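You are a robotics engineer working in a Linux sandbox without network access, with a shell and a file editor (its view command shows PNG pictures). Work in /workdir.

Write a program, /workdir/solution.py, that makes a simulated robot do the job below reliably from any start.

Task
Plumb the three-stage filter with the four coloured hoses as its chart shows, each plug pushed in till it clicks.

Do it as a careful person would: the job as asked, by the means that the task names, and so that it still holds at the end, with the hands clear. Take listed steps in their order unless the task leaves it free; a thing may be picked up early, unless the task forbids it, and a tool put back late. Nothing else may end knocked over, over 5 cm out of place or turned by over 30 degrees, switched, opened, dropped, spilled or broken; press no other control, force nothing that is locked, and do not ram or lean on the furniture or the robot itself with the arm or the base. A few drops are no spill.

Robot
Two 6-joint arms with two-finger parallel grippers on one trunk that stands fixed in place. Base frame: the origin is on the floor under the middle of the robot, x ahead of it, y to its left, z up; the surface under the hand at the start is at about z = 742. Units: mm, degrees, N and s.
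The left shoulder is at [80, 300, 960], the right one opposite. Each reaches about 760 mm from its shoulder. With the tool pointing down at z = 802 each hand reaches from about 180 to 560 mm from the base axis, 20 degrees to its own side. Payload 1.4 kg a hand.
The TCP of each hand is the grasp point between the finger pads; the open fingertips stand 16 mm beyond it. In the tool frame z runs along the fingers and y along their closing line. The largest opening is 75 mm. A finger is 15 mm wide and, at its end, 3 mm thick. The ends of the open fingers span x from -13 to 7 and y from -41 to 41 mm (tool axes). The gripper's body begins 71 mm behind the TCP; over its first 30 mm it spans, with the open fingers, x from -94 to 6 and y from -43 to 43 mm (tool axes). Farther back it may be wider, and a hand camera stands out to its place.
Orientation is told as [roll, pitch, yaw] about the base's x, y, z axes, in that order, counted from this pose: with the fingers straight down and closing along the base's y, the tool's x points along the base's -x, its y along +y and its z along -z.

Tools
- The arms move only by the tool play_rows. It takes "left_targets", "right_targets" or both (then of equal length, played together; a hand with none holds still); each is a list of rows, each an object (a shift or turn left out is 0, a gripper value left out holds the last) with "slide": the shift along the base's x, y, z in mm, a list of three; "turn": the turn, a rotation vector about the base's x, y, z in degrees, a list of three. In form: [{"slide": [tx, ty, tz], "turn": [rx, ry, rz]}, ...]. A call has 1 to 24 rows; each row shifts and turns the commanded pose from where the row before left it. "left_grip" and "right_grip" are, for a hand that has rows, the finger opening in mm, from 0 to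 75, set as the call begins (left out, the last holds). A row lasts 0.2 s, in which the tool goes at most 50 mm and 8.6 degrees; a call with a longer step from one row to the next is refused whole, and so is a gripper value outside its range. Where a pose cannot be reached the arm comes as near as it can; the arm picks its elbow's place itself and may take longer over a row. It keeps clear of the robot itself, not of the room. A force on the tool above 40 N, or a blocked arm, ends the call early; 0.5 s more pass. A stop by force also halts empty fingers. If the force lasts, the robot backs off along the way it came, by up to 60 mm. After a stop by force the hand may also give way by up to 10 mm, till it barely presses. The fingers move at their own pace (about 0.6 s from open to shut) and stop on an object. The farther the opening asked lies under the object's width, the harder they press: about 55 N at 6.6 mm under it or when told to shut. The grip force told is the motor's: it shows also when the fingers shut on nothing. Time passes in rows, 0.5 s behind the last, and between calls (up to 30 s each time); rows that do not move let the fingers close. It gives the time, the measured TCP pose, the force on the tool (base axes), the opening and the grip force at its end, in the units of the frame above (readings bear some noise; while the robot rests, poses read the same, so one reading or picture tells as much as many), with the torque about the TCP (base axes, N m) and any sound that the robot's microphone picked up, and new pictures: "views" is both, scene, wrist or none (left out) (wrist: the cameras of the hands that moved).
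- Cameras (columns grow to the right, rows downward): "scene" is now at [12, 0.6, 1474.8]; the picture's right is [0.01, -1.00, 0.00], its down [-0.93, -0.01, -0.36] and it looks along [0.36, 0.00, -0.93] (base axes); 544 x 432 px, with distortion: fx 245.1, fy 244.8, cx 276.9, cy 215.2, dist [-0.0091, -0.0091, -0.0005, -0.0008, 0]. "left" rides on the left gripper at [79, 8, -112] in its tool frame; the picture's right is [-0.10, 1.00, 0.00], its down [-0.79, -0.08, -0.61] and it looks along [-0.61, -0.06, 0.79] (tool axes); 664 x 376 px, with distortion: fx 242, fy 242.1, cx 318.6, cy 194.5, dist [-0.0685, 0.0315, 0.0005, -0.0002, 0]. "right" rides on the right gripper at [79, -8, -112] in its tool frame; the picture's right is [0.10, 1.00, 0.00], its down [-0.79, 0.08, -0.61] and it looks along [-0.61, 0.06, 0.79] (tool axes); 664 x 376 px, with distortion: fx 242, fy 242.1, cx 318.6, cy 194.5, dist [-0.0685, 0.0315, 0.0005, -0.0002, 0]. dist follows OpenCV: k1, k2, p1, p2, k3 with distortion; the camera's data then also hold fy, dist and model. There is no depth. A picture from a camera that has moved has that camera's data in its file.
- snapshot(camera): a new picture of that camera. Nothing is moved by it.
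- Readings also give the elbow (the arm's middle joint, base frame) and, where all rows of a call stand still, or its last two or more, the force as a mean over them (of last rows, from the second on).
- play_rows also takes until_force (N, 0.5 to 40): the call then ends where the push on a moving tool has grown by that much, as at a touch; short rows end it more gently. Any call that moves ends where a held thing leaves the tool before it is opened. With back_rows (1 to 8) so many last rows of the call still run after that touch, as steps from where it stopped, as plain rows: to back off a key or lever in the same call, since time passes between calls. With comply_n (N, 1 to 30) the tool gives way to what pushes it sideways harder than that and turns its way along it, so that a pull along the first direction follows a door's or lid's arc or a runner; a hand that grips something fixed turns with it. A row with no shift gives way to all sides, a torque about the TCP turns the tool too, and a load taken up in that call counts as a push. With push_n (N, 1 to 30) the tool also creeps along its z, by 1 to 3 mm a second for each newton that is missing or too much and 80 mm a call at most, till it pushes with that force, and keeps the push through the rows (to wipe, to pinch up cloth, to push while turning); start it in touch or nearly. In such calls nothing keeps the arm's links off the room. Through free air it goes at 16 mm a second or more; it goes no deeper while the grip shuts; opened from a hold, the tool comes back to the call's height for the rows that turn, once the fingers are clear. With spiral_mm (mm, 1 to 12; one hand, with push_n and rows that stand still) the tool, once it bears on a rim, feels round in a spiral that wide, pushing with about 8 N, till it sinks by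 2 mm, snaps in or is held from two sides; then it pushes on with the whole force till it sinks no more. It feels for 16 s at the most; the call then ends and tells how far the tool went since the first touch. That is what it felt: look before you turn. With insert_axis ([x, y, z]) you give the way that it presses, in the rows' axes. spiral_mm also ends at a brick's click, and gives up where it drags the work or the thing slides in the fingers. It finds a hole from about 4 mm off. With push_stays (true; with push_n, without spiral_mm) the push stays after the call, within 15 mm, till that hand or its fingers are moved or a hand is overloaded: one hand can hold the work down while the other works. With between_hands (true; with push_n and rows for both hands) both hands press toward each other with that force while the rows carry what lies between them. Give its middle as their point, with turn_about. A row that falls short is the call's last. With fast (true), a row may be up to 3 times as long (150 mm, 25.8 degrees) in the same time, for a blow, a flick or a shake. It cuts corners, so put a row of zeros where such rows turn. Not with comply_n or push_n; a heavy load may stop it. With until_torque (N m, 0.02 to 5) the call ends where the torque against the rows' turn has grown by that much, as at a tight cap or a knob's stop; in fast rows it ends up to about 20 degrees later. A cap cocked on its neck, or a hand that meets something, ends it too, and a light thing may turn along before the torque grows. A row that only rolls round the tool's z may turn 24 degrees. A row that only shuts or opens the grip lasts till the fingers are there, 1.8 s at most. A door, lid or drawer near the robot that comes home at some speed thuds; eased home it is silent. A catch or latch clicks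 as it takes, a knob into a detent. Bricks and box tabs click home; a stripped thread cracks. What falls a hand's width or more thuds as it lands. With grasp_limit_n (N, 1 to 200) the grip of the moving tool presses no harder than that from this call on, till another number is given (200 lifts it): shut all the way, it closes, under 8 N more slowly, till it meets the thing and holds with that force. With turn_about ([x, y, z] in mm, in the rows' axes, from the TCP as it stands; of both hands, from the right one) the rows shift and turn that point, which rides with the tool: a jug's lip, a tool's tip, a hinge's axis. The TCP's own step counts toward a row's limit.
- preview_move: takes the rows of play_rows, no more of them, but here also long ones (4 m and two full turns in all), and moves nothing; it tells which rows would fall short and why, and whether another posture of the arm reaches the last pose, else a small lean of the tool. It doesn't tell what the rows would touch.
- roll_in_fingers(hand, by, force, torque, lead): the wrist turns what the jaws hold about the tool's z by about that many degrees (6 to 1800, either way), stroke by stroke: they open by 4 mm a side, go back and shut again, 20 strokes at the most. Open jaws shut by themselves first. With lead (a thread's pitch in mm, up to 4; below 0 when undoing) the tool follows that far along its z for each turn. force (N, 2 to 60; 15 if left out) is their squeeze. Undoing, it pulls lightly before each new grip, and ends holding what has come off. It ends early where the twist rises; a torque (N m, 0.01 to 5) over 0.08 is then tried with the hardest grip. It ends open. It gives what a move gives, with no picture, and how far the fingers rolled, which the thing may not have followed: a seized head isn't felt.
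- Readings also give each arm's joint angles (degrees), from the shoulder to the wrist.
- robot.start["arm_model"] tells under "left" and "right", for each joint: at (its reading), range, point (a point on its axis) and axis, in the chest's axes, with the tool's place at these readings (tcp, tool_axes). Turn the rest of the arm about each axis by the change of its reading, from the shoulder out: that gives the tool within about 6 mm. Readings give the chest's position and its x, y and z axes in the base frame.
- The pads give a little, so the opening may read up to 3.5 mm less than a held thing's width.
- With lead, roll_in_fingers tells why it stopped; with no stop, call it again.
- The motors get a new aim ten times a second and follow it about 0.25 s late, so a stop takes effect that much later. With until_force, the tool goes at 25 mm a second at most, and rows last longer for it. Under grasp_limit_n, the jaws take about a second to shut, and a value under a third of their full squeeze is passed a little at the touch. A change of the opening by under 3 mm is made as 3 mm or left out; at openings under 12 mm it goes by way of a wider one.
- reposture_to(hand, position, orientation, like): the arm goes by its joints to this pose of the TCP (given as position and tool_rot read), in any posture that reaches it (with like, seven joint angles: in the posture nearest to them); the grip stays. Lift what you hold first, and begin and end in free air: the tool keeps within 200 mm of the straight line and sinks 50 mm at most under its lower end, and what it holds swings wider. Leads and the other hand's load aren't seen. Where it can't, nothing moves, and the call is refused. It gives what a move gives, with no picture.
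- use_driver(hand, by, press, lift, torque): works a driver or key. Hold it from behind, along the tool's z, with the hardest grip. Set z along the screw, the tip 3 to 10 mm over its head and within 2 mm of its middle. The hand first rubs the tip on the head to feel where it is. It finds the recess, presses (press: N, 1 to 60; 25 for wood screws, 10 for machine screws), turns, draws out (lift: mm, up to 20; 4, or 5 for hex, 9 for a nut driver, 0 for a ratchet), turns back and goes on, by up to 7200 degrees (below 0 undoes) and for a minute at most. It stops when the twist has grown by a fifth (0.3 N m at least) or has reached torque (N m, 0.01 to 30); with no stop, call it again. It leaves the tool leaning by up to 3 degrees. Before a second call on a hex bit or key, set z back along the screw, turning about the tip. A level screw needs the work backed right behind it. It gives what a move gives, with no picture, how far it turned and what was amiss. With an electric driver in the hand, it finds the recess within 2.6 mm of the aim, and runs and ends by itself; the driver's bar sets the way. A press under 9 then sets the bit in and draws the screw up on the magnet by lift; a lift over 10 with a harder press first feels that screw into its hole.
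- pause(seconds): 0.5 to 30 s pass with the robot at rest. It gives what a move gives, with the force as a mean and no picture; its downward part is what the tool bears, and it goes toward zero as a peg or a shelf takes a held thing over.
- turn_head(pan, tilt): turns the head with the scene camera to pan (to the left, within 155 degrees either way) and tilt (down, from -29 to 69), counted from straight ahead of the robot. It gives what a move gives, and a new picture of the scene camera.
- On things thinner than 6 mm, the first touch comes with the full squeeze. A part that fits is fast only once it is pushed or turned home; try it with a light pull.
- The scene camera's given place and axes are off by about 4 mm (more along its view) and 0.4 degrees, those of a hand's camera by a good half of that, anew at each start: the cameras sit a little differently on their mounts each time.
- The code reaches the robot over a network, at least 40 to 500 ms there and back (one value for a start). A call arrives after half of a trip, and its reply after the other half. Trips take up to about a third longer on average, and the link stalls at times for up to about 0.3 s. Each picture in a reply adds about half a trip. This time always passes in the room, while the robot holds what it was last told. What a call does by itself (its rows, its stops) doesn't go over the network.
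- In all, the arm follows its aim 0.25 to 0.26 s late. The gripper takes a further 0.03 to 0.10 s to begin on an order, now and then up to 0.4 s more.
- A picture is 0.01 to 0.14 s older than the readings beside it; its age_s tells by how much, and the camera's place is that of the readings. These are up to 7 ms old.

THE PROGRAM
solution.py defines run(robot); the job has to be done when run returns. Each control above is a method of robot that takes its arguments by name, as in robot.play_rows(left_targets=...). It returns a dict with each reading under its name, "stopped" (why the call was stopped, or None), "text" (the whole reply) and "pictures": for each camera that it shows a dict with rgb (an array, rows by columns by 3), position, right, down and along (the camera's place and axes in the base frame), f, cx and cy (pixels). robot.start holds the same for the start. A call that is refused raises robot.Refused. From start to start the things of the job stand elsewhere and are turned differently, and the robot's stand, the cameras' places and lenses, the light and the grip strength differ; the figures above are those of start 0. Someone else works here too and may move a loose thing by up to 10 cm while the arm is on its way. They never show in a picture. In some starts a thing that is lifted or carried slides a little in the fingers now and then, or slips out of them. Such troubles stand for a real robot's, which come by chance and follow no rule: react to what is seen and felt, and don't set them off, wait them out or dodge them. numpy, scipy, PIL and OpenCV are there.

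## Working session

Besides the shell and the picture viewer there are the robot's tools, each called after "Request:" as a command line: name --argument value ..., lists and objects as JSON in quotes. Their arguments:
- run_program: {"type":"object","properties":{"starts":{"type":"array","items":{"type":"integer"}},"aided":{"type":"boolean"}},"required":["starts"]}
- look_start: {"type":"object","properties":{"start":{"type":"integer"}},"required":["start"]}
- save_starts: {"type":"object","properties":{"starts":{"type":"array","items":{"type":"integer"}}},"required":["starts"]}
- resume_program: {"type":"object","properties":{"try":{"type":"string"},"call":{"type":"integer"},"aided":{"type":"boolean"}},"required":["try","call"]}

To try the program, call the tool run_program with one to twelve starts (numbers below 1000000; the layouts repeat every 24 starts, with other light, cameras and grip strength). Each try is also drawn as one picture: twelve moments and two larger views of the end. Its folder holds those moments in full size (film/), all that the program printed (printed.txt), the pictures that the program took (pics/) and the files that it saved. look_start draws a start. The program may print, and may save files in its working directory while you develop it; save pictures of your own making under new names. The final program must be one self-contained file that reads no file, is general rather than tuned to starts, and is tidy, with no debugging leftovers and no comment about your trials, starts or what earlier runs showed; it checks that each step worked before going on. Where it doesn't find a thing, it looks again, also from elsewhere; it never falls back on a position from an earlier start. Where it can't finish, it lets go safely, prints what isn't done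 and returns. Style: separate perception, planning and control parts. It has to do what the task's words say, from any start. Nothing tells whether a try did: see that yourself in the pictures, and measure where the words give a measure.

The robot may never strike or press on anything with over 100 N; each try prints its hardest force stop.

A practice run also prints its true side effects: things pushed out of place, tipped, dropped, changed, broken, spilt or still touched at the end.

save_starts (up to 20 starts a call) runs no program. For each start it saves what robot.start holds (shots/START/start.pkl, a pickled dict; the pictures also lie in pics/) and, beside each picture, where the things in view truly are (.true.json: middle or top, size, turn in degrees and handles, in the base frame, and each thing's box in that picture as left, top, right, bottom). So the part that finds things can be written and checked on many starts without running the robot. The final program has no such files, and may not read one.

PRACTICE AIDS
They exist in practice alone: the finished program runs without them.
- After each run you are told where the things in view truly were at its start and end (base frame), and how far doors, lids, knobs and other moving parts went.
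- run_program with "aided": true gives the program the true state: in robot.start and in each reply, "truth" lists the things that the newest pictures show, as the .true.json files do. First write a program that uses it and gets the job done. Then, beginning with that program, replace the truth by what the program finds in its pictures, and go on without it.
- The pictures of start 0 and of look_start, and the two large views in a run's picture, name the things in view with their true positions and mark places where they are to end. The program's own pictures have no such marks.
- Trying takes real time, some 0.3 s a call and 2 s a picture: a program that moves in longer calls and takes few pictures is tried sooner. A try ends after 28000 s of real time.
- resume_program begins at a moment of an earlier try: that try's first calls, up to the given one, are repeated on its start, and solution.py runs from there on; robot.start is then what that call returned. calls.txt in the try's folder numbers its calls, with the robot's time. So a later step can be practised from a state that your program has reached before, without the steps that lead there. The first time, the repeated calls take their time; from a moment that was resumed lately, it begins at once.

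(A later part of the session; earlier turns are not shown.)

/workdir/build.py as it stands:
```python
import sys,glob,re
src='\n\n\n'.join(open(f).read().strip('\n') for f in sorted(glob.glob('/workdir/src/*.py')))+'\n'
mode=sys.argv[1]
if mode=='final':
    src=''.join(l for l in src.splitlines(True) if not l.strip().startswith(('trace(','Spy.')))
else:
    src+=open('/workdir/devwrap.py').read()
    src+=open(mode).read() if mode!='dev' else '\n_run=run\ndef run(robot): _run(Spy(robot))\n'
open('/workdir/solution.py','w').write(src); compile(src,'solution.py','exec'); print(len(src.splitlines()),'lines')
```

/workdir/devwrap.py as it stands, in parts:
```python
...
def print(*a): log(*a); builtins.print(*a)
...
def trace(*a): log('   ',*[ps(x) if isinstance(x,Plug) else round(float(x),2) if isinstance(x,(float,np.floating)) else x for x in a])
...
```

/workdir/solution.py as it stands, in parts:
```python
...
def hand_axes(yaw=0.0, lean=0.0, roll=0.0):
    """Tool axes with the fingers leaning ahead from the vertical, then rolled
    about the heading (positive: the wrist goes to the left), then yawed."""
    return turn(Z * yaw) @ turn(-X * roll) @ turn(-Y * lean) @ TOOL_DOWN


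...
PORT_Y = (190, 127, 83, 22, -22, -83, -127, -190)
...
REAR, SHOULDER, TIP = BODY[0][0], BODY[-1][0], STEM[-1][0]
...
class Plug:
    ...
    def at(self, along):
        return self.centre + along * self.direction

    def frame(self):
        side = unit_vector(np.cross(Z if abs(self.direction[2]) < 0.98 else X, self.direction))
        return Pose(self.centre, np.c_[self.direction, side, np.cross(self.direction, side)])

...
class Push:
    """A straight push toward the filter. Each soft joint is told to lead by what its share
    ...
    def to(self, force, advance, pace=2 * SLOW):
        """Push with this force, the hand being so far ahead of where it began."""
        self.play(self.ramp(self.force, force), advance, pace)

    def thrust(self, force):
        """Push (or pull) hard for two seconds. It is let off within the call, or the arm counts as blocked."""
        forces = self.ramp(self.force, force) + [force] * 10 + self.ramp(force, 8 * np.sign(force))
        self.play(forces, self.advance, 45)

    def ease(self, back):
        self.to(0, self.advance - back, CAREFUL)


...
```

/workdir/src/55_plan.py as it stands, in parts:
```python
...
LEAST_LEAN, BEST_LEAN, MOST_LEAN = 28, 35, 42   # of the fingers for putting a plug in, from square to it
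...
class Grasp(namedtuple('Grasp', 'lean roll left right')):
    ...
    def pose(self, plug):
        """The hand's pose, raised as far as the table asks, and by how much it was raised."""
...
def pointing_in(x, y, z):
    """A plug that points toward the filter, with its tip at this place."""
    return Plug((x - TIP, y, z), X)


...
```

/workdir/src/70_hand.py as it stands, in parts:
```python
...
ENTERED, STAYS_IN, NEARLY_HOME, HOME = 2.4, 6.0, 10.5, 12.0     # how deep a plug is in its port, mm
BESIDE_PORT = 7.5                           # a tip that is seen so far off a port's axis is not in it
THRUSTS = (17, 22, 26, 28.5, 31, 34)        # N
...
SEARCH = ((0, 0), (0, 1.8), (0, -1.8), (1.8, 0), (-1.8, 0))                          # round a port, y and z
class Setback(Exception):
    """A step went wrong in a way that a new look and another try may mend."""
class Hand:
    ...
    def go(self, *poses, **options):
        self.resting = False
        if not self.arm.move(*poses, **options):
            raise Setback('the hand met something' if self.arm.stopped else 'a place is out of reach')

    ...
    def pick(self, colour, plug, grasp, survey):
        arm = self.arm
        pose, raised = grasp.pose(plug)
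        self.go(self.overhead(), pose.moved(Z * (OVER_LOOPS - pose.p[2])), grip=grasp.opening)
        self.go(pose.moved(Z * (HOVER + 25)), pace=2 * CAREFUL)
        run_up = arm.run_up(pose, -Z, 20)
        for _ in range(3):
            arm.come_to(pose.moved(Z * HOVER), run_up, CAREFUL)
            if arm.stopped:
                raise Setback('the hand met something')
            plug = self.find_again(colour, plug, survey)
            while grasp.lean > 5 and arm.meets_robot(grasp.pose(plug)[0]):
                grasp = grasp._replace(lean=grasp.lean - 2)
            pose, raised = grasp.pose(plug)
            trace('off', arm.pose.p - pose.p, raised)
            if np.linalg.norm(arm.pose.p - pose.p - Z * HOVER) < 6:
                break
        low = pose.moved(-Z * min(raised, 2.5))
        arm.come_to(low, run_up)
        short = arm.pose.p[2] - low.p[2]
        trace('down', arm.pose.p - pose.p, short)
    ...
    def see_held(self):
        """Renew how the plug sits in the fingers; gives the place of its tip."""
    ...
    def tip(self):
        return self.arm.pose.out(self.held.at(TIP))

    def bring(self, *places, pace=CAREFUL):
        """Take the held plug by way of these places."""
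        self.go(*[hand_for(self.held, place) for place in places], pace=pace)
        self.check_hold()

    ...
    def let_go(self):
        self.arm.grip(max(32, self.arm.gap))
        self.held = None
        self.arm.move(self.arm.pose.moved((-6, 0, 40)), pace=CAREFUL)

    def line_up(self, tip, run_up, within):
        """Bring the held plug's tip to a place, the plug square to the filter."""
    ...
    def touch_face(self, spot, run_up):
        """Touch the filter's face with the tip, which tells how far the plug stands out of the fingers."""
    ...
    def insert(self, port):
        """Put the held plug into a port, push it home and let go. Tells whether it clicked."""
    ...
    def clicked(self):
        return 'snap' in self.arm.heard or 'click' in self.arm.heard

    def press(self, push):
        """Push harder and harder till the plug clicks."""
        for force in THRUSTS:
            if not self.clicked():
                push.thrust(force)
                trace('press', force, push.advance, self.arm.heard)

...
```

```bash
cd /workdir && sed -n 470,645p runs/032_start4822/log.txt | sed -E 's/\(the readings.*//; s/ +/ /g' | cut -c1-210
```

```text
263 410.7 l 4 [397.9, 78.2, 901.4] [1.8, -47.9, -2.9] F [-2.1, 2.1, 0.0] gap 14.3 53.7 
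264 None snapshot left 
 look True 14 [ 8.6 8.3 -5. ] [-0.3 4. -0.2]
 held [-27.4 0.4 32.1] [-76.4 1.2 64.5] -0.14 [426. 86. 880.4] yaw -1.2 rise 3.8 sc 0.65 tip [-25.6 77.6 12.3]
265 413.2 l 8 [415.7, 84.0, 900.9] [1.2, -44.0, -1.0] F [-1.4, 1.2, -0.1] gap 14.3 54.1 
266 None snapshot left 
 look True 15 [ 7.7 8. -4.7] [-0.6 4.2 0.1]
 held [-27.3 0.3 32.1] [-76.4 1. 64.5] -0.02 [442.4 92.1 878.8] yaw 0.4 rise -0.4 sc 0.63 tip [-9.1 84.3 9.2]
267 416.1 l 10 [426.5, 83.3, 903.3] [1.2, -44.2, -1.1] F [-3.5, -0.6, 1.6] gap 14.3 53.5 
268 None snapshot left 
 look True 14 [ 6.7 6.3 -4.8] [-0.7 4.4 -0.2]
 held [-27. 0.2 32.3] [-76.4 0.7 64.5] -0.3 [452.1 89.3 880.4] yaw -0.1 rise -0.3 sc 0.72 tip [ 0.5 81.2 10.8]
 touch [ 0.5 81.2 10.8] [ 0.3 0. -0.4]
269 417.6 l 3 [419.2, 83.4, 898.0] [1.4, -43.5, -1.4] F [3.5, -1.9, 0.2] gap 14.3 53.7 
270 420.1 l 9 [419.7, 85.1, 895.2] [0.8, -44.9, -0.4] F [-1.2, 0.8, -0.4] gap 14.3 54.0 
271 422.3 l 8 [422.8, 85.6, 892.3] [1.0, -44.4, -0.7] F [-4.3, 2.4, -0.5] gap 14.3 53.8 
272 None snapshot left 
 look True 13 [ 7.7 7.3 -4.9] [-0.6 4.1 0.1]
 held [-26.6 0.2 31.9] [-74.5 0.7 66.7] 0.31 [449. 93.4 870.9] yaw 0.5 rise -1.5 sc 0.63 tip [-2.6 85.5 0.7]
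273 425.0 l 9 [421.2, 82.9, 890.3] [1.1, -46.1, -1.1] F [-1.5, 1.7, -0.4] gap 14.3 54.5 
274 None snapshot left 
 look True 13 [ 8.3 7.7 -4.7] [-0.6 4.1 -0.1]
 held [-26.5 0.2 32. ] [-74.1 0.6 67.2] -0.01 [448.1 90.6 869.2] yaw -0.1 rise -0.2 sc 0.68 tip [-3.5 82.5 -0.4]
275 427.7 l 9 [428.9, 84.1, 892.8] [1.2, -46.3, -1.2] F [-4.3, 0.7, 1.0] gap 14.3 54.0 
276 429.6 l 6 [435.7, 85.7, 893.8] [1.4, -46.9, -0.8] F [-8.6, -1.3, 0.0] gap 14.3 54.1 
277 None snapshot left 
 look True 13 [ 5.6 5. -4.5] [-0.8 4.7 -0.5]
 held [-21.1 0.4 27.5] [-71.1 1.1 70.4] 0.06 [453. 90.8 872.2] yaw 0.3 rise -2.5 sc 0.67 tip [ 1.4 82.9 1.7]
278 432.3 l 6 [431.7, 81.2, 892.0] [0.0, -47.2, -0.2] F [-1.8, 1.7, -0.4] gap 14.3 53.8 
279 435.1 l 10 [429.9, 81.2, 895.8] [-0.8, -49.3, 1.0] F [10.0, -4.3, -7.8] gap 14.3 54.3 
280 437.6 l 9 [429.8, 82.3, 896.3] [-0.1, -49.3, -0.3] F [8.1, -2.3, -13.9] gap 14.3 53.6 
281 440.0 l 9 [428.8, 82.3, 896.5] [0.1, -49.2, -0.2] F [11.9, -3.9, -15.8] gap 14.3 54.1 
282 442.4 l 9 [428.5, 83.3, 897.1] [0.1, -49.3, -0.5] F [13.8, -4.4, -17.1] gap 14.6 54.1 
283 None snapshot left 
 look True 11 [11.5 8.9 -6.2] [-0.8 4.1 -0.1]
 held [-17.7 0.1 30.7] [-64. 0.3 76.8] -0.75 [451.8 91.4 872.9] yaw -0.4 rise -5.0 sc 0.70 tip [ 0.2 83.2 1.5]
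284 444.6 l 10 [428.3, 82.6, 895.8] [-1.0, -52.3, 1.0] F [-1.5, 2.7, -1.8] gap 14.6 53.9 stopped in row 5 (left hand): the force on the tool passed its limit at 40 N 
285 None snapshot left 
 look True 13 [11. 8.8 -4.7] [-0.3 4. -0.3]
 held [-12.4 -0.1 34.2] [-49.9 -0.3 86.6] 0.16 [451. 91.5 871.1] yaw -0.4 rise -11.8 sc 0.64 tip [-1. 83.3 -3. ]
286 448.4 l 12 [422.8, 83.4, 896.5] [-0.3, -62.8, 1.5] F [8.6, -1.4, -5.3] gap 14.6 54.4 
287 450.8 l 9 [422.4, 83.1, 897.5] [-0.1, -63.3, 1.0] F [14.1, -1.4, -12.9] gap 14.3 53.9 
288 452.4 l 9 [422.8, 83.8, 896.5] [-1.5, -63.6, 2.3] F [0.6, 2.4, -1.5] gap 14.3 54.5 stopped in row 5 (left hand): the force on the tool passed its limit at 40 N 
289 None snapshot left 
 look True 12 [14. 7.9 -4.5] [ 0.1 3.8 -1.2]
 held [-17.6 -0.7 30.2] [-69.6 -1.9 71.8] -0.01 [449.9 91.4 874.9] yaw -1.2 rise 14.0 sc 0.64 tip [-2.3 82.9 10.8]
290 455.3 l 8 [425.6, 87.1, 896.4] [1.7, -62.7, -0.3] F [-9.4, 3.8, 2.1] gap 14.3 54.0 
291 None snapshot left 
 look True 11 [11.4 4.4 -3.5] [-0.1 4.1 -1.4]
 held [-17.1 -0.6 30.5] [-67.2 -1.7 74. ] -0.08 [449.8 91.2 874.7] yaw -1.4 rise 10.9 sc 0.67 tip [-2.2 82.6 9.4]
 touch [-2.2 82.6 9.4] [-1.2 -0.1 1.8]
292 456.8 l 3 [421.3, 82.9, 896.1] [-2.2, -63.4, 3.3] F [11.4, -2.5, -5.7] gap 14.3 53.5 
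293 460.0 l 13 [424.4, 81.2, 899.5] [-3.4, -54.3, 5.8] F [4.3, 0.7, -5.5] gap 14.6 53.8 
294 462.6 l 10 [425.1, 82.0, 900.3] [-1.2, -52.4, 3.0] F [5.4, -2.5, -1.9] gap 14.6 53.7 
295 465.3 l 10 [409.8, 96.6, 886.8] [5.1, -49.0, -1.7] F [2.1, -3.7, 0.1] gap 14.6 53.9 
296 467.5 l 8 [421.2, 88.0, 893.9] [0.2, -51.8, 2.4] F [0.0, 0.1, 0.2] gap 14.6 54.1 
297 None snapshot left 
 look True 13 [ 9.8 7.1 -4.3] [-0.5 4.1 -0.5]
 held [-19.3 -0.3 31.7] [-67.2 -1. 74.1] -0.08 [444.9 95.4 871.4] yaw 1.5 rise -0.1 sc 0.53 tip [-6.7 87.9 1.8]
298 470.5 l 8 [421.8, 84.0, 891.5] [0.8, -51.3, 0.4] F [1.4, -2.2, -0.1] gap 14.6 54.3 
299 472.7 l 8 [422.0, 85.3, 892.3] [1.4, -51.6, 0.4] F [-2.4, 0.7, 1.2] gap 14.6 54.1 
300 474.9 l 8 [422.3, 84.1, 893.0] [1.2, -51.6, -0.2] F [-5.4, 2.5, 2.0] gap 14.6 54.3 
301 477.1 l 8 [422.5, 84.2, 893.0] [0.4, -51.5, 1.2] F [-4.9, 2.3, 1.4] gap 14.6 54.4 
302 None snapshot left 
 look True 13 [ 9.1 6.3 -3.9] [-0.4 4.2 -0.5]
 held [-18. -0.2 32.6] [-63.3 -0.5 77.4] 0.12 [445.3 90.8 870.1] yaw 0.7 rise -3.4 sc 0.59 tip [-6.3 83.1 -0.8]
303 480.0 l 8 [421.6, 86.1, 889.8] [2.1, -53.8, -1.1] F [-4.5, 1.8, 0.8] gap 14.6 54.0 
304 482.3 l 8 [421.4, 86.4, 890.8] [2.1, -54.4, -0.6] F [-7.0, 2.9, 1.1] gap 14.6 54.2 
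305 484.5 l 8 [425.5, 85.0, 895.9] [0.7, -55.4, 0.6] F [-5.2, -0.4, 1.2] gap 14.3 54.0 
306 487.0 l 9 [425.7, 84.9, 896.0] [0.6, -55.1, 0.8] F [-4.6, 0.0, 3.1] gap 14.3 54.3 
307 None snapshot left 
 look True 13 [ 9.6 6. -4. ] [-0.4 4.3 -0.8]
 held [-12.9 -0.1 35.9] [-49.4 -0.4 87. ] 0.14 [449.1 91.2 870.9] yaw 0.2 rise -9.6 sc 0.62 tip [-2.8 83.2 -2.4]
308 489.8 l 8 [430.0, 85.5, 892.4] [1.4, -54.3, -0.3] F [-9.1, 2.1, 2.4] gap 14.3 54.0 
309 491.6 l 6 [432.9, 87.3, 891.7] [2.1, -54.3, -0.7] F [-18.6, 5.0, 1.4] gap 14.3 54.0 
310 None snapshot left 
 look True 13 [ 6.6 3.3 -3.9] [-0.6 4.8 -1.2]
 held [-22. 0.8 29.3] [-72.6 2.2 68.7] 0.28 [453.7 91.1 869.4] yaw 1.0 rise 6.1 sc 0.81 tip [ 2. 83.5 2.3]
311 494.4 l 7 [428.5, 82.5, 891.4] [-0.6, -55.2, 1.4] F [3.0, -2.1, -1.2] gap 14.3 54.1 
312 497.1 l 10 [429.6, 82.4, 897.5] [-2.1, -49.2, 2.2] F [4.5, -1.5, -9.3] gap 14.3 54.2 
313 499.9 l 10 [429.4, 82.7, 897.9] [-0.9, -48.3, 0.6] F [8.1, -3.1, -9.9] gap 14.3 53.9 
314 502.5 l 10 [428.7, 82.7, 898.7] [-0.5, -48.2, 0.4] F [10.9, -3.0, -17.6] gap 14.3 53.6 
315 504.2 l 10 [428.6, 82.5, 897.1] [-1.9, -49.3, 1.5] F [-0.5, 2.4, -1.5] gap 14.3 53.8 stopped in row 6 (left hand): the force on the tool passed its limit at 40 N 
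316 None snapshot left 
 look True 13 [10.1 9.4 -4.8] [-0.4 4.2 -0.1]
 held [-18.1 0. 32.9] [-64.1 0.1 76.7] -0.37 [452.4 91.3 872.9] yaw -0.0 rise -4.9 sc 0.66 tip [ 0.7 83.3 1.5]
317 507.5 l 10 [425.6, 81.7, 898.3] [-1.1, -54.3, 2.3] F [8.1, -1.4, -10.0] gap 14.3 54.6 
318 510.2 l 10 [425.2, 81.5, 898.8] [-0.9, -54.4, 1.6] F [11.4, -0.3, -13.5] gap 14.3 53.5 
319 512.6 l 9 [424.6, 81.8, 900.0] [0.0, -54.2, 0.4] F [18.8, -2.8, -19.4] gap 14.3 54.3 
320 514.0 l 9 [425.3, 82.5, 898.0] [-0.3, -54.8, 1.1] F [0.3, 1.3, -1.0] gap 14.6 54.0 stopped in row 5 (left hand): the force on the tool passed its limit at 40 N 
321 None snapshot left 
 look True 13 [11.6 9.1 -4.6] [-0.2 4. -0.4]
 held [-21.6 0.5 30.6] [-72.2 1.4 69.2] 0.25 [452. 92.2 876.7] yaw 1.3 rise 7.0 sc 0.52 tip [ 0.2 84.6 9.9]
322 517.2 l 10 [426.9, 81.3, 899.2] [-0.6, -49.1, 1.6] F [6.2, -0.7, -5.5] gap 14.3 53.8 
323 519.8 l 10 [426.4, 81.0, 899.7] [-0.8, -48.6, 1.3] F [11.5, -1.9, -13.2] gap 14.3 54.5 
324 522.4 l 10 [425.5, 80.8, 900.4] [-0.2, -48.3, 0.4] F [13.2, -2.6, -13.9] gap 14.3 54.1 
325 None snapshot left 
 look True 13 [11.6 11.2 -6.6] [-0.4 3.9 0.5]
 held [-24.9 -0.1 28.3] [-79.6 -0.3 60.5] 0.05 [452.3 92.2 878. ] yaw 0.6 rise 7.2 sc 0.54 tip [ 0.5 84.4 11.3]
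326 525.8 l 10 [427.8, 82.9, 901.0] [1.0, -46.9, -0.9] F [4.3, 0.9, -11.0] gap 14.3 54.5 
327 None snapshot left 
 look True 13 [ 9.4 9.4 -6.1] [-0.7 4.2 0.2]
 held [-26.3 0.5 27.3] [-82.3 1.4 56.7] 0.4 [452.8 92.9 878.7] yaw 0.8 rise 8.1 sc 0.53 tip [ 1. 85.2 12.3]
 touch [ 1. 85.2 12.3] [ 0.6 0. -0.8]
328 527.7 l 3 [424.2, 81.0, 901.3] [0.3, -48.4, -0.4] F [24.5, -7.2, -17.0] gap 14.3 54.4 
329 530.7 l 12 [426.2, 80.3, 899.8] [0.8, -41.6, -0.4] F [8.7, 0.9, -9.3] gap 14.3 53.6 
330 533.4 l 10 [426.8, 80.7, 899.5] [0.8, -39.8, -1.5] F [5.7, 2.2, -5.3] gap 14.3 54.3 
331 536.0 l 10 [426.3, 80.3, 898.3] [0.9, -39.8, -1.3] F [3.0, 2.9, -2.1] gap 14.3 54.3 
332 538.6 l 10 [390.2, 83.9, 874.8] [2.5, -30.8, -5.9] F [-4.4, 2.9, -1.1] gap 14.3 53.9 
333 None snapshot left 
 look True 12 [ 5.8 8.5 -5.4] [-0.5 4.3 1.1]
 held [-22.6 0.3 28.8] [-76.5 1. 64.4] -1.16 [407.1 90.9 851.3] yaw -2.8 rise -13.5 sc 0.66 tip [-45.1 81.9 -23.4]
334 542.1 l 13 [423.1, 84.5, 887.5] [1.8, -43.4, -2.8] F [-3.1, 1.7, 0.3] gap 14.3 54.2 
335 544.4 l 8 [423.8, 84.5, 888.6] [1.1, -43.2, -2.9] F [-2.6, -0.3, 0.9] gap 14.3 54.1 
336 546.6 l 8 [424.2, 85.8, 886.6] [2.4, -43.0, -3.2] F [-7.1, 4.3, -0.2] gap 14.3 54.5 
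337 548.8 l 8 [424.3, 85.0, 888.4] [0.9, -43.6, -2.2] F [-6.3, 1.6, 0.6] gap 14.3 53.8 
338 None snapshot left 
 look True 14 [ 6.3 5.6 -4.8] [-0.7 4.4 -0. ]
 held [-23.6 -0. 28.1] [-75.8 -0.1 65.2] 0.43 [444.1 90.6 866.8] yaw -1.7 rise -1.5 sc 0.81 tip [-7.4 81.9 -3.3]
339 551.3 l 8 [424.0, 85.0, 885.4] [2.0, -44.5, -1.7] F [-6.6, 1.3, 0.1] gap 14.3 54.0 
340 553.5 l 8 [428.3, 86.0, 891.2] [1.0, -45.4, 0.1] F [-7.8, 2.5, 1.9] gap 14.3 53.9 
341 555.9 l 9 [428.6, 86.0, 890.7] [1.4, -44.9, -0.5] F [-8.7, 2.6, 1.2] gap 14.3 53.6 
342 558.4 l 9 [428.4, 85.3, 890.1] [0.8, -45.7, 0.0] F [-7.8, 2.8, -1.1] gap 14.3 54.4 
343 None snapshot left 
 look True 13 [ 6.8 6.5 -4.2] [-0.8 4.6 -0.2]
 held [-24.7 0.2 27.2] [-77.9 0.5 62.8] 0.25 [449.2 92.2 869.3] yaw 0.7 rise 2.2 sc 0.75 tip [-2.3 84.5 0.7]
344 561.1 l 9 [430.0, 86.5, 887.6] [1.9, -44.3, -1.4] F [-9.0, 1.2, 3.5] gap 14.3 53.8 
345 562.9 l 6 [434.0, 88.0, 881.0] [2.7, -43.7, -1.9] F [-14.3, 0.8, 1.6] gap 14.3 53.7 
346 None snapshot left 
 look True 13 [ 3.4 3.9 -4.7] [-1.1 5.1 -0.5]
 held [-33.1 -0.4 16.8] [-96. -1.2 28.1] 0.42 [453. 92. 862.9] yaw -1.7 rise 22.3 sc 0.75 tip [-0.3 83.4 1.9]
347 565.6 l 7 [427.5, 82.3, 882.1] [0.3, -45.3, -0.3] F [2.6, -1.7, -2.8] gap 14.3 54.0 
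348 570.2 l 20 [433.1, 82.1, 916.4] [-0.3, -24.3, 3.3] F [-2.1, 1.4, -0.3] gap 14.3 53.9 
349 573.0 l 11 [433.8, 86.0, 900.9] [0.8, -22.6, 1.3] F [-3.6, 2.0, 0.1] gap 14.3 54.0 
350 575.7 l 10 [429.4, 86.1, 899.5] [0.7, -21.8, 1.1] F [3.0, -3.1, 0.4] gap 14.3 53.8 
351 None snapshot left 
 look True 13 [ 4.4 7.6 -5.9] [-0.8 4.2 1.6]
 held [-21.5 0.9 31.2] [-71.3 2.6 70. ] -0.24 [443.7 94.3 875. ] yaw 4.6 rise -26.9 sc 0.74 tip [-10.4 87.9 -4.7]
352 581.4 l 21 [422.2, 85.6, 900.3] [1.9, -48.1, -4.2] F [-3.9, 0.8, -0.2] gap 14.3 53.6 
353 583.6 l 8 [423.0, 85.0, 901.5] [2.4, -47.5, -5.2] F [-5.1, 1.8, -0.2] gap 14.3 54.0 
354 585.8 l 8 [423.1, 86.0, 901.9] [2.5, -47.7, -4.7] F [-1.6, -1.9, 1.4] gap 14.3 53.9 
355 588.0 l 8 [423.3, 85.6, 901.3] [2.2, -47.8, -4.7] F [-6.0, 1.1, 0.2] gap 14.3 54.0 
356 None snapshot left 
 look True 14 [ 7.2 5.8 -4.8] [-0.6 4.4 -0.3]
 held [-22.5 0.4 30.5] [-74. 1.1 67.2] 0.15 [445.4 90.9 878.2] yaw -2.9 rise 1.3 sc 0.84 tip [-6.2 81.8 9.2]
357 590.9 l 10 [425.8, 86.4, 894.2] [3.1, -45.7, -6.1] F [-9.0, 1.7, 3.5] gap 14.3 54.3 
358 None snapshot left 
 look True 14 [ 5.6 4.6 -4.4] [-0.9 4.7 -0.4]
 held [-27.2 0.5 27.2] [-81.5 1.5 58. ] -0.06 [447.3 89.9 873.3] yaw -3.7 rise 5.7 sc 0.78 tip [-4.4 80.5 6.1]
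 touch [-4.4 80.5 6.1] [-2.7 -0.2 3.6]
359 592.4 l 3 [422.2, 82.7, 902.6] [0.6, -48.2, -3.8] F [1.5, -2.6, 0.1] gap 14.3 53.7 
360 595.2 l 11 [424.2, 85.8, 899.3] [0.8, -42.5, 0.0] F [-3.8, 1.0, -0.6] gap 14.3 54.3 
361 597.9 l 10 [424.8, 88.4, 894.4] [0.8, -40.3, -0.5] F [-2.8, 2.1, 0.0] gap 14.3 54.4 
362 600.3 l 9 [424.2, 87.9, 893.1] [1.0, -40.6, -0.8] F [-2.6, 1.2, 0.7] gap 14.3 53.9 
363 602.7 l 9 [422.0, 89.0, 890.9] [1.5, -40.0, -1.4] F [-2.5, 1.4, -0.6] gap 14.3 53.7 
364 None snapshot left 
 look True 13 [ 6.9 7.7 -4.6] [-0.7 4.2 0.4]
 held [-30.6 0.4 30.3] [-83.7 1.2 54.8] 0.07 [448.9 97. 869. ] yaw 0.5 rise 2.6 sc 0.80 tip [-2.7 89.2 0.5]
365 605.4 l 9 [421.9, 84.5, 892.8] [1.2, -37.6, -1.5] F [-1.3, 0.1, -1.6] gap 14.3 54.1 
366 607.8 l 9 [420.9, 84.8, 891.5] [1.1, -37.4, -1.5] F [-2.2, 1.6, 0.0] gap 14.3 53.7 
367 None snapshot left 
 look True 14 [ 6.4 8.1 -4.8] [-0.8 4.3 0.6]
 held [-30.5 0.4 30.3] [-83.3 1.2 55.3] -0.05 [446.9 92.9 869.1] yaw 0.4 rise -0.4 sc 0.76 tip [-4.6 85. -0.6]
368 610.7 l 10 [429.7, 84.3, 893.7] [0.9, -37.8, -1.5] F [-2.2, -0.2, 1.2] gap 14.3 54.0 
369 612.5 l 6 [436.6, 86.0, 894.5] [1.2, -38.6, -1.2] F [-7.7, 0.8, 2.0] gap 14.3 53.9 
370 None snapshot left 
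 look True 14 [ 3.7 4.9 -4.6] [-1.2 4.9 0.1]
 held [-30.6 0.5 30.2] [-83.7 1.4 54.6] -0.13 [460.1 90.8 870.8] yaw 0.5 rise 0.6 sc 0.60 tip [ 8.5 83. 1.5]
371 616.5 l 15 [438.1, 85.8, 894.0] [1.4, -38.0, -1.5] F [-7.0, -0.7, 2.4] gap 14.3 53.9 
 press 17 16.87 
372 620.9 l 18 [442.3, 85.7, 893.8] [1.4, -38.2, -1.3] F [-10.6, 3.1, -0.1] gap 14.3 53.6 snap 
 press 22 21.27 snap
373 622.3 l 4 [440.2, 83.3, 893.0] [1.0, -37.6, -1.4] F [1.5, -1.8, 1.5] gap 14.3 53.6 
374 623.3 l 1 [440.2, 83.4, 892.9] [1.0, -37.6, -1.3] F [-0.1, 0.0, 0.8] gap 32.5 0.1 
375 624.5 l 3 [436.0, 84.1, 929.2] [0.9, -37.5, -1.2] F [2.2, -1.5, 0.0] gap 32.5 0.1 
 INSERTED 2 True
```

```bash
cd /workdir && cat > t47.py <<'E'
import re,glob,numpy as np
num=lambda s:np.array([float(x) for x in s.split()])
PY=np.array((190,127,83,22,-22,-83,-127,-190))
rows=[]
for f in sorted(glob.glob('runs/0[23]*/log.txt')):
    L=open(f).read().split('\n'); ev=[]
    for l in L:
        m=re.match(r'\s+held \[(.*?)\] \[(.*?)\] \S+ .* sc (\S+) tip \[(.*?)\]',l)
        if m: ev.append(('held',num(m[1]),num(m[2])/100,float(m[3]),num(m[4]))); continue
        m=re.match(r'\s+touch \[(.*?)\] \[(.*?)\]',l)
        if m: ev.append(('touch',num(m[2]))); continue
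        m=re.match(r'(\d+) \S+ [lr] (\d+) \[',l)
        if m: ev.append(('play',int(m[1]),int(m[2]),'snap' in l,'passed its limit' in l)); continue
        if 'INSERTED' in l or 'Trying' in l: ev.append(('end',l.strip()))
    for i,e in enumerate(ev):
        if e[0]!='touch': continue
        touched=ev[i-1][1]+e[1]
        j=i+1
        while j<len(ev)-1 and ev[j][0] not in('touch','end'):
            if ev[j][0]=='play' and ev[j][2]==6 and ev[j-1][0]=='play' and ev[j-2][0]=='held' and ev[j+1][0]=='held': break
            j+=1
        else: continue
        h=ev[j+1]; d=h[2]; up=np.array([-d[2],0,d[0]])
        diff=touched-h[1]
        k=j+2
        while k<len(ev) and ev[k][0] not in('touch','end'): k+=1
        out=ev[k][1] if k<len(ev) and ev[k][0]=='end' else 'again'
        stops=sum(x[0]=='play' and x[4] for x in ev[j:k])
        y=h[4][1]-PY[np.argmin(abs(PY-h[4][1]))]
        rows.append((f.split('/')[1],ev[j][1],h[4][0],h[4][0]+diff@d,y,h[4][2],diff@up,np.degrees(np.arctan2(d[2],-d[0])),h[3],out,stops))
print(len(rows),'pushes')
ok=[r for r in rows if 'True' in r[9]]
for name,i in(('seen',2),('by hand',3),('y',4),('z',5)): print(name,np.percentile([r[i] for r in ok],[0,1,5,25,50,75,95,100]).round(1))
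for r in rows:
    if 'True' not in r[9] or abs(r[2]-r[3])>2.5 or r[2]<4 or r[10]: print('%s call %d seen %.1f hand %.1f y %.1f z %.1f perp %.1f lean %.0f sc %.2f %s stops %d'%r)
E
python t47.py; grep -n "def insert" -A 48 src/70_hand.py
```

```text
123 pushes
seen [-0.2  0.   6.1  7.7  8.   8.3  8.7 14.7]
by hand [0.1 0.2 6.3 7.7 8.  8.2 8.4 8.5]
y [-1.5 -1.2 -0.5 -0.2  0.   0.3  0.9  1.6]
z [-2.4 -1.9 -0.8  0.9  1.2  1.7  2.6  3.2]
021_start57 call 266 seen 8.1 hand 8.1 y -0.2 z 2.0 perp -0.5 lean 33 sc 0.81 INSERTED 3 True stops 1
021_start61 call 286 seen 0.3 hand 0.4 y 0.4 z -1.4 perp 0.2 lean 35 sc 0.84 INSERTED 2 True stops 0
021_start66 call 208 seen 0.1 hand 0.2 y -1.3 z -2.4 perp 0.4 lean 31 sc 0.77 INSERTED 4 True stops 0
021_start67 call 171 seen -0.2 hand 0.2 y -0.5 z -1.9 perp 1.8 lean 36 sc 0.66 INSERTED 2 True stops 0
022_start28 call 229 seen 7.4 hand 7.5 y 0.2 z 1.6 perp 0.4 lean 28 sc 0.82 INSERTED 3 True stops 1
022_start61 call 193 seen 4.6 hand 8.2 y 0.7 z 1.6 perp 0.6 lean 35 sc 0.68 Trying again: the plug did not go into its port. stops 0
022_start85 call 203 seen 0.0 hand 0.1 y -1.5 z -1.8 perp 0.4 lean 32 sc 0.83 INSERTED 4 True stops 0
027_start2404 call 118 seen 14.7 hand 7.7 y 0.5 z 1.7 perp 1.7 lean 53 sc 0.71 INSERTED 7 True stops 0
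027_start2404 call 354 seen -1.2 hand -1.2 y -0.9 z -1.8 perp -1.4 lean 58 sc 0.73 again stops 0
027_start2404 call 372 seen 0.5 hand 0.5 y -0.2 z -0.4 perp -4.9 lean 60 sc 0.65 again stops 0
027_start2404 call 387 seen 6.9 hand 6.9 y 1.1 z -2.3 perp -0.5 lean 59 sc 0.70 INSERTED 0 False stops 1
027_start2410 call 169 seen 7.9 hand -0.5 y 0.8 z 10.4 perp -4.1 lean 38 sc 0.66 INSERTED 4 False stops 0
027_start2410 call 298 seen -6.0 hand 1.1 y 0.0 z -0.2 perp 0.6 lean 54 sc 0.71 again stops 0
027_start2410 call 321 seen 2.4 hand 9.4 y 0.5 z 0.6 perp -0.1 lean 55 sc 0.78 again stops 0
027_start2417 call 289 seen 0.1 hand 0.0 y -2.8 z -0.1 perp 1.5 lean 61 sc 0.65 again stops 0
027_start2417 call 308 seen 4.8 hand 4.9 y 0.4 z -3.5 perp -0.5 lean 61 sc 0.72 INSERTED 2 False stops 0
029_start2410 call 329 seen 0.0 hand 0.3 y 1.0 z -3.0 perp 0.7 lean 36 sc 0.87 again stops 0
032_start4822 call 276 seen 1.4 hand 8.5 y -0.1 z 1.7 perp 0.8 lean 45 sc 0.67 again stops 2
032_start4822 call 309 seen 2.0 hand 1.3 y 0.5 z 2.3 perp -4.7 lean 43 sc 0.81 again stops 2
032_start4822 call 345 seen -0.3 hand -4.7 y 0.4 z 1.9 perp -11.4 lean 16 sc 0.75 again stops 0
206:    def insert(self, port):
207-        """Put the held plug into a port, push it home and let go. Tells whether it clicked."""
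208-        if self.grasp.lean > MOST_LEAN:
209-            raise Setback('the plug is held too flat to be aimed')
210-        mouth = np.array([0.0, PORT_Y[port], 0.0])
211-        self.bring(pointing_in(*mouth + (-30, 0, 8)))
212-        self.see_held()
213-        run_up = self.arm.run_up(hand_for(self.held, pointing_in(*mouth)), X, 12)
214-        for aside, up in SEARCH:
215-            self.touch_face(mouth + 11 * Z, run_up)
216-            touched = self.held
217-            self.line_up(mouth + (-4, aside, up), run_up, 0.9)
218-            self.arm.heard = ''
219-            push = Push(self.arm)
220-            push.to(2, 7, 2)
221-            push.to(10, 10)
222-            depth = self.depth_in(mouth)
223-            if ENTERED < depth < STAYS_IN:
224-                push.thrust(THRUSTS[0] - 2)
225-                depth = max(self.depth_in(mouth), self.arm.pose.out(touched.at(TIP))[0])
226-            if depth > STAYS_IN or self.clicked():
227-                self.press(push)
228-                if self.clicked() or self.depth_in(mouth) > STAYS_IN:
229-                    push.ease(3)
230-                    self.let_go()
231-                    return self.clicked()
232-            push.ease(12)
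233-        raise Setback('the plug did not go into its port')
234-
235-    def depth_in(self, mouth):
236-        """How deep the held plug is seen to be in the port that opens there."""
237-        off = self.see_held() - mouth
238-        return off[0] if np.linalg.norm(off[1:]) < BESIDE_PORT else 0.0
239-
240-    def clicked(self):
241-        return 'snap' in self.arm.heard or 'click' in self.arm.heard
242-
243-    def press(self, push):
244-        """Push harder and harder till the plug clicks."""
245-        for force in THRUSTS:
246-            if not self.clicked():
247-                push.thrust(force)
248-                trace('press', force, push.advance, self.arm.heard)
249-
250-    def take_in_port(self, port, lean):
251-        """Grip a plug that sits in its port."""
252-        arm = self.arm
253-        pose, _ = Grasp(lean, 0, 15, 15).pose(plug_in_port(port, 11))
254-        self.go(self.overhead(), pose.moved((-8, 0, OVER_LOOPS)), grip=30)
```

```bash
cd /workdir && cat >> t47.py <<'E'
print('lean in good pushes',np.percentile([r[7] for r in ok],[0,5,25,50,75,95,99,100]).round(0))
print('--- stops outside thrusts')
for f in sorted(glob.glob('runs/0[23]*/log.txt')):
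    L=open(f).read().split('\n')
    for i,l in enumerate(L):
        if 'stopped in row' in l and not L[i+1].strip().startswith('press'):
            print(f.split('/')[1],re.sub(r' +',' ',l)[:175],'| next:',L[i+1].strip()[:40])
E
python t47.py | sed -n '/^lean in/,$p'; grep -n "MOST_LEAN\|def hand_for" -A0 src/*.py; sed -n 1,20p src/70_hand.py; sed -n 176,206p src/70_hand.py; grep -n "class Plug" -A 22 src/20_model.py
```

```text
lean in good pushes [20. 27. 31. 33. 36. 49. 58. 59.]
--- stops outside thrusts
021_start61 380 602.3 l 12 [451.9, 189.0, 902.0] [-1.9, -32.3, 2.0] F [0.5, -1.2, -0.5] gap 0.0 45.7 stopped in row 6 (left hand): the held thing left the tool; the commanded pose is now  | next: Trying again: the fingers hold no plug (
029_start2410 292 572.9 l 4 [381.3, 143.8, 757.6] [2.4, -36.6, 8.3] F [-0.2, -0.5, 0.6] gap 14.6 50.8 stopped in row 2 (left hand): the force on the tool passed its limit at 40 N (the readi | next: Trying again: the hand met something.
032_start4822 284 444.6 l 10 [428.3, 82.6, 895.8] [-1.0, -52.3, 1.0] F [-1.5, 2.7, -1.8] gap 14.6 53.9 stopped in row 5 (left hand): the force on the tool passed its limit at 40 N (the read | next: 285 None snapshot left
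032_start4822 288 452.4 l 9 [422.8, 83.8, 896.5] [-1.5, -63.6, 2.3] F [0.6, 2.4, -1.5] gap 14.3 54.5 stopped in row 5 (left hand): the force on the tool passed its limit at 40 N (the readin | next: 289 None snapshot left
032_start4822 315 504.2 l 10 [428.6, 82.5, 897.1] [-1.9, -49.3, 1.5] F [-0.5, 2.4, -1.5] gap 14.3 53.8 stopped in row 6 (left hand): the force on the tool passed its limit at 40 N (the read | next: 316 None snapshot left
032_start4822 320 514.0 l 9 [425.3, 82.5, 898.0] [-0.3, -54.8, 1.1] F [0.3, 1.3, -1.0] gap 14.6 54.0 stopped in row 5 (left hand): the force on the tool passed its limit at 40 N (the readin | next: 321 None snapshot left
src/55_plan.py:99:LEAST_LEAN, BEST_LEAN, MOST_LEAN = 28, 35, 42   # of the fingers for putting a plug in, from square to it
--
src/55_plan.py:135:def hand_for(held, plug):
--
src/55_plan.py:168:    cost += ((FILTER_BERTH - berth) / 7) ** 2 + 6 * (grasp.lean > MOST_LEAN)
--
src/70_hand.py:208:        if self.grasp.lean > MOST_LEAN:


# ---------------------------------------------------------------- control: what a hand does

HOVER = 30
NEAREST_LOOK, NEAREST_TIP = 228, 392        # base frame: of a hand that looks, and of a plug that is laid down
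HOLD_GAP = (12.0, 17.5)
SAME_PLUG = (24, 14, 14)                    # how far off a plug may be seen again: along, aside and up
ENTERED, STAYS_IN, NEARLY_HOME, HOME = 2.4, 6.0, 10.5, 12.0     # how deep a plug is in its port, mm
BESIDE_PORT = 7.5                           # a tip that is seen so far off a port's axis is not in it
THRUSTS = (17, 22, 26, 28.5, 31, 34)        # N
VIEWPOINTS = ((0, 0, 0, 18), (45, 0, 0, 12), (10, 80, -18, 18), (10, -80, 18, 18))   # back, aside, yaw, lean
SEARCH = ((0, 0), (0, 1.8), (0, -1.8), (1.8, 0), (-1.8, 0))                          # round a port, y and z


class Setback(Exception):
    """A step went wrong in a way that a new look and another try may mend."""


class Hand:
    def let_go(self):
        self.arm.grip(max(32, self.arm.gap))
        self.held = None
        self.arm.move(self.arm.pose.moved((-6, 0, 40)), pace=CAREFUL)

    def line_up(self, tip, run_up, within):
        """Bring the held plug's tip to a place, the plug square to the filter."""
        arm = self.arm
        for _ in range(3):
            axes = hand_for(self.held, pointing_in(*tip)).R
            for _ in range(4):
                arm.come_to(Pose(tip - axes @ self.held.at(TIP), axes), run_up)
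                if arm.stopped or np.linalg.norm((self.tip() - tip)[1:]) < within:
                    break
            off = self.see_held() - tip
            if np.linalg.norm(off[1:]) < 1.3 * within and abs(off[0]) < 4:
                break

    def touch_face(self, spot, run_up):
        """Touch the filter's face with the tip, which tells how far the plug stands out of the fingers."""
        self.line_up(spot - 6 * X, run_up, 2.0)
        push = Push(self.arm)
        push.to(3.5, 10, 3)
        tip = self.see_held()
        sight = self.held.at(TIP) - self.arm.camera.p
        slide = -sight * np.clip(tip[0], -10, 10) / (self.arm.pose.R @ sight)[0]
        self.held = Plug(self.held.centre + slide, self.held.direction)
        trace('touch', tip, slide)
        push.ease(10)

    def insert(self, port):
111:class Plug:
112-    """A plug's middle and the direction of its stem."""
113-
114-    def __init__(self, centre, direction, score=0.0):
115-        self.centre, self.direction, self.score = np.asarray(centre, float), unit_vector(direction), score
116-
117-    def at(self, along):
118-        return self.centre + along * self.direction
119-
120-    def frame(self):
121-        side = unit_vector(np.cross(Z if abs(self.direction[2]) < 0.98 else X, self.direction))
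122-        return Pose(self.centre, np.c_[self.direction, side, np.cross(self.direction, side)])
123-
124-    def carried(self, pose):
125-        """The same plug in the frame that this pose leads out to."""
126-        return Plug(pose.out(self.centre), pose.R @ self.direction, self.score)
127-
128-    def lowest(self):
129-        rise = self.direction[2]
130-        return self.centre[2] + min(s * rise - r * np.sqrt(1 - rise ** 2) for s, r in BODY + STEM)
131-
```

```bash
cd /workdir && python - <<'E'
def sub(f,a,b):
    s=open(f).read(); assert s.count(a)==1,(f,a,s.count(a)); open(f,'w').write(s.replace(a,b))
sub('src/55_plan.py','''def hand_for(held, plug):
    """The upright hand's pose that brings a held plug to where this plug is."""
    lean = np.degrees(np.arctan2(held.direction[2], -held.direction[0]))
    axes = plug.frame().R @ hand_axes(0, lean)
''','''def lean_of(held):
    """How far the fingers lean from square to the plug that they hold."""
    return np.degrees(np.arctan2(held.direction[2], -held.direction[0]))


def hand_for(held, plug):
    """The upright hand's pose that brings a held plug to where this plug is."""
    axes = plug.frame().R @ hand_axes(0, lean_of(held))
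''')
H='src/70_hand.py'
sub(H,'''BESIDE_PORT = 7.5                           # a tip that is seen so far off a port's axis is not in it
''','''BESIDE_PORT = 7.5                           # a tip that is so far off a port's axis is not in it
END_ON = 52                                 # with the fingers leaning more, the camera sees only the plug's rear
''')
sub(H,'''                if arm.stopped or np.linalg.norm((self.tip() - tip)[1:]) < within:
                    break
''','''                if arm.stopped:
                    raise Setback('the plug met something')
                if np.linalg.norm((self.tip() - tip)[1:]) < within:
                    break
''')
s=open(H).read(); a=s.index('    def insert(self, port):'); b=s.index('    def clicked(self):')
s=s[:a]+'''    def insert(self, port):
        """Put the held plug into a port, push it home and let go. Tells whether it clicked."""
        mouth = np.array([0.0, PORT_Y[port], 0.0])
        for aside, up in SEARCH:
            if self.grasp.lean > MOST_LEAN or lean_of(self.held) > END_ON:
                raise Setback('the plug is held too flat to be aimed')
            self.bring(pointing_in(*mouth + (-30, 0, 8)))
            self.see_held()
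            run_up = self.arm.run_up(hand_for(self.held, pointing_in(*mouth)), X, 12)
            self.touch_face(mouth + 11 * Z, run_up)
            touched = self.held
            self.line_up(mouth + (-4, aside, up), run_up, 0.9)
            self.arm.heard = ''
            push = Push(self.arm)
            push.to(2, 7, 2)
            push.to(10, 10)
            depth = self.depth_in(mouth, touched)
            if ENTERED < depth < STAYS_IN:
                push.thrust(THRUSTS[0] - 2)
                depth = self.depth_in(mouth, touched)
            if depth > STAYS_IN or self.clicked():
                self.press(push)
                if self.clicked() or self.depth_in(mouth, touched) > STAYS_IN:
                    push.ease(3)
                    self.let_go()
                    return self.clicked()
            push.ease(25)
        raise Setback('the plug did not go into its port')

    def depth_in(self, mouth, touched):
        """How deep the held plug is in the port that opens there. A picture from behind hardly shows
        how far it stands out of the fingers, so it is taken to sit as when it touched the face."""
        self.see_held()
        off = self.arm.pose.out(touched.at(TIP)) - mouth
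        trace('depth', off)
        return off[0] if np.linalg.norm(off[1:]) < BESIDE_PORT else 0.0

'''+s[b:]
open(H,'w').write(s)
E
python build.py final && python lint.py; diff keep/final_03.py solution.py; python build.py dev
```

```text
1885 lines
attributes never read set()
undefined set()
long [] triple blank 0 []
990a991,995
> def lean_of(held):
>     """How far the fingers lean from square to the plug that they hold."""
>     return np.degrees(np.arctan2(held.direction[2], -held.direction[0]))
> 
> 
993,994c998
<     lean = np.degrees(np.arctan2(held.direction[2], -held.direction[0]))
<     axes = plug.frame().R @ hand_axes(0, lean)
---
>     axes = plug.frame().R @ hand_axes(0, lean_of(held))
1268c1272,1273
< BESIDE_PORT = 7.5                           # a tip that is seen so far off a port's axis is not in it
---
> BESIDE_PORT = 7.5                           # a tip that is so far off a port's axis is not in it
> END_ON = 52                                 # with the fingers leaning more, the camera sees only the plug's rear
1439c1444,1446
<                 if arm.stopped or np.linalg.norm((self.tip() - tip)[1:]) < within:
---
>                 if arm.stopped:
>                     raise Setback('the plug met something')
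>                 if np.linalg.norm((self.tip() - tip)[1:]) < within:
1458,1459d1464
<         if self.grasp.lean > MOST_LEAN:
<             raise Setback('the plug is held too flat to be aimed')
1461,1463d1465
<         self.bring(pointing_in(*mouth + (-30, 0, 8)))
<         self.see_held()
<         run_up = self.arm.run_up(hand_for(self.held, pointing_in(*mouth)), X, 12)
1464a1467,1471
>             if self.grasp.lean > MOST_LEAN or lean_of(self.held) > END_ON:
>                 raise Setback('the plug is held too flat to be aimed')
>             self.bring(pointing_in(*mouth + (-30, 0, 8)))
>             self.see_held()
>             run_up = self.arm.run_up(hand_for(self.held, pointing_in(*mouth)), X, 12)
1472c1479
<             depth = self.depth_in(mouth)
---
>             depth = self.depth_in(mouth, touched)
1475c1482
<                 depth = max(self.depth_in(mouth), self.arm.pose.out(touched.at(TIP))[0])
---
>                 depth = self.depth_in(mouth, touched)
1478c1485
<                 if self.clicked() or self.depth_in(mouth) > STAYS_IN:
---
>                 if self.clicked() or self.depth_in(mouth, touched) > STAYS_IN:
1482c1489
<             push.ease(12)
---
>             push.ease(25)
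1485,1487c1492,1496
<     def depth_in(self, mouth):
<         """How deep the held plug is seen to be in the port that opens there."""
<         off = self.see_held() - mouth
---
>     def depth_in(self, mouth, touched):
>         """How deep the held plug is in the port that opens there. A picture from behind hardly shows
>         how far it stands out of the fingers, so it is taken to sit as when it touched the face."""
>         self.see_held()
>         off = self.arm.pose.out(touched.at(TIP)) - mouth
1943 lines
```

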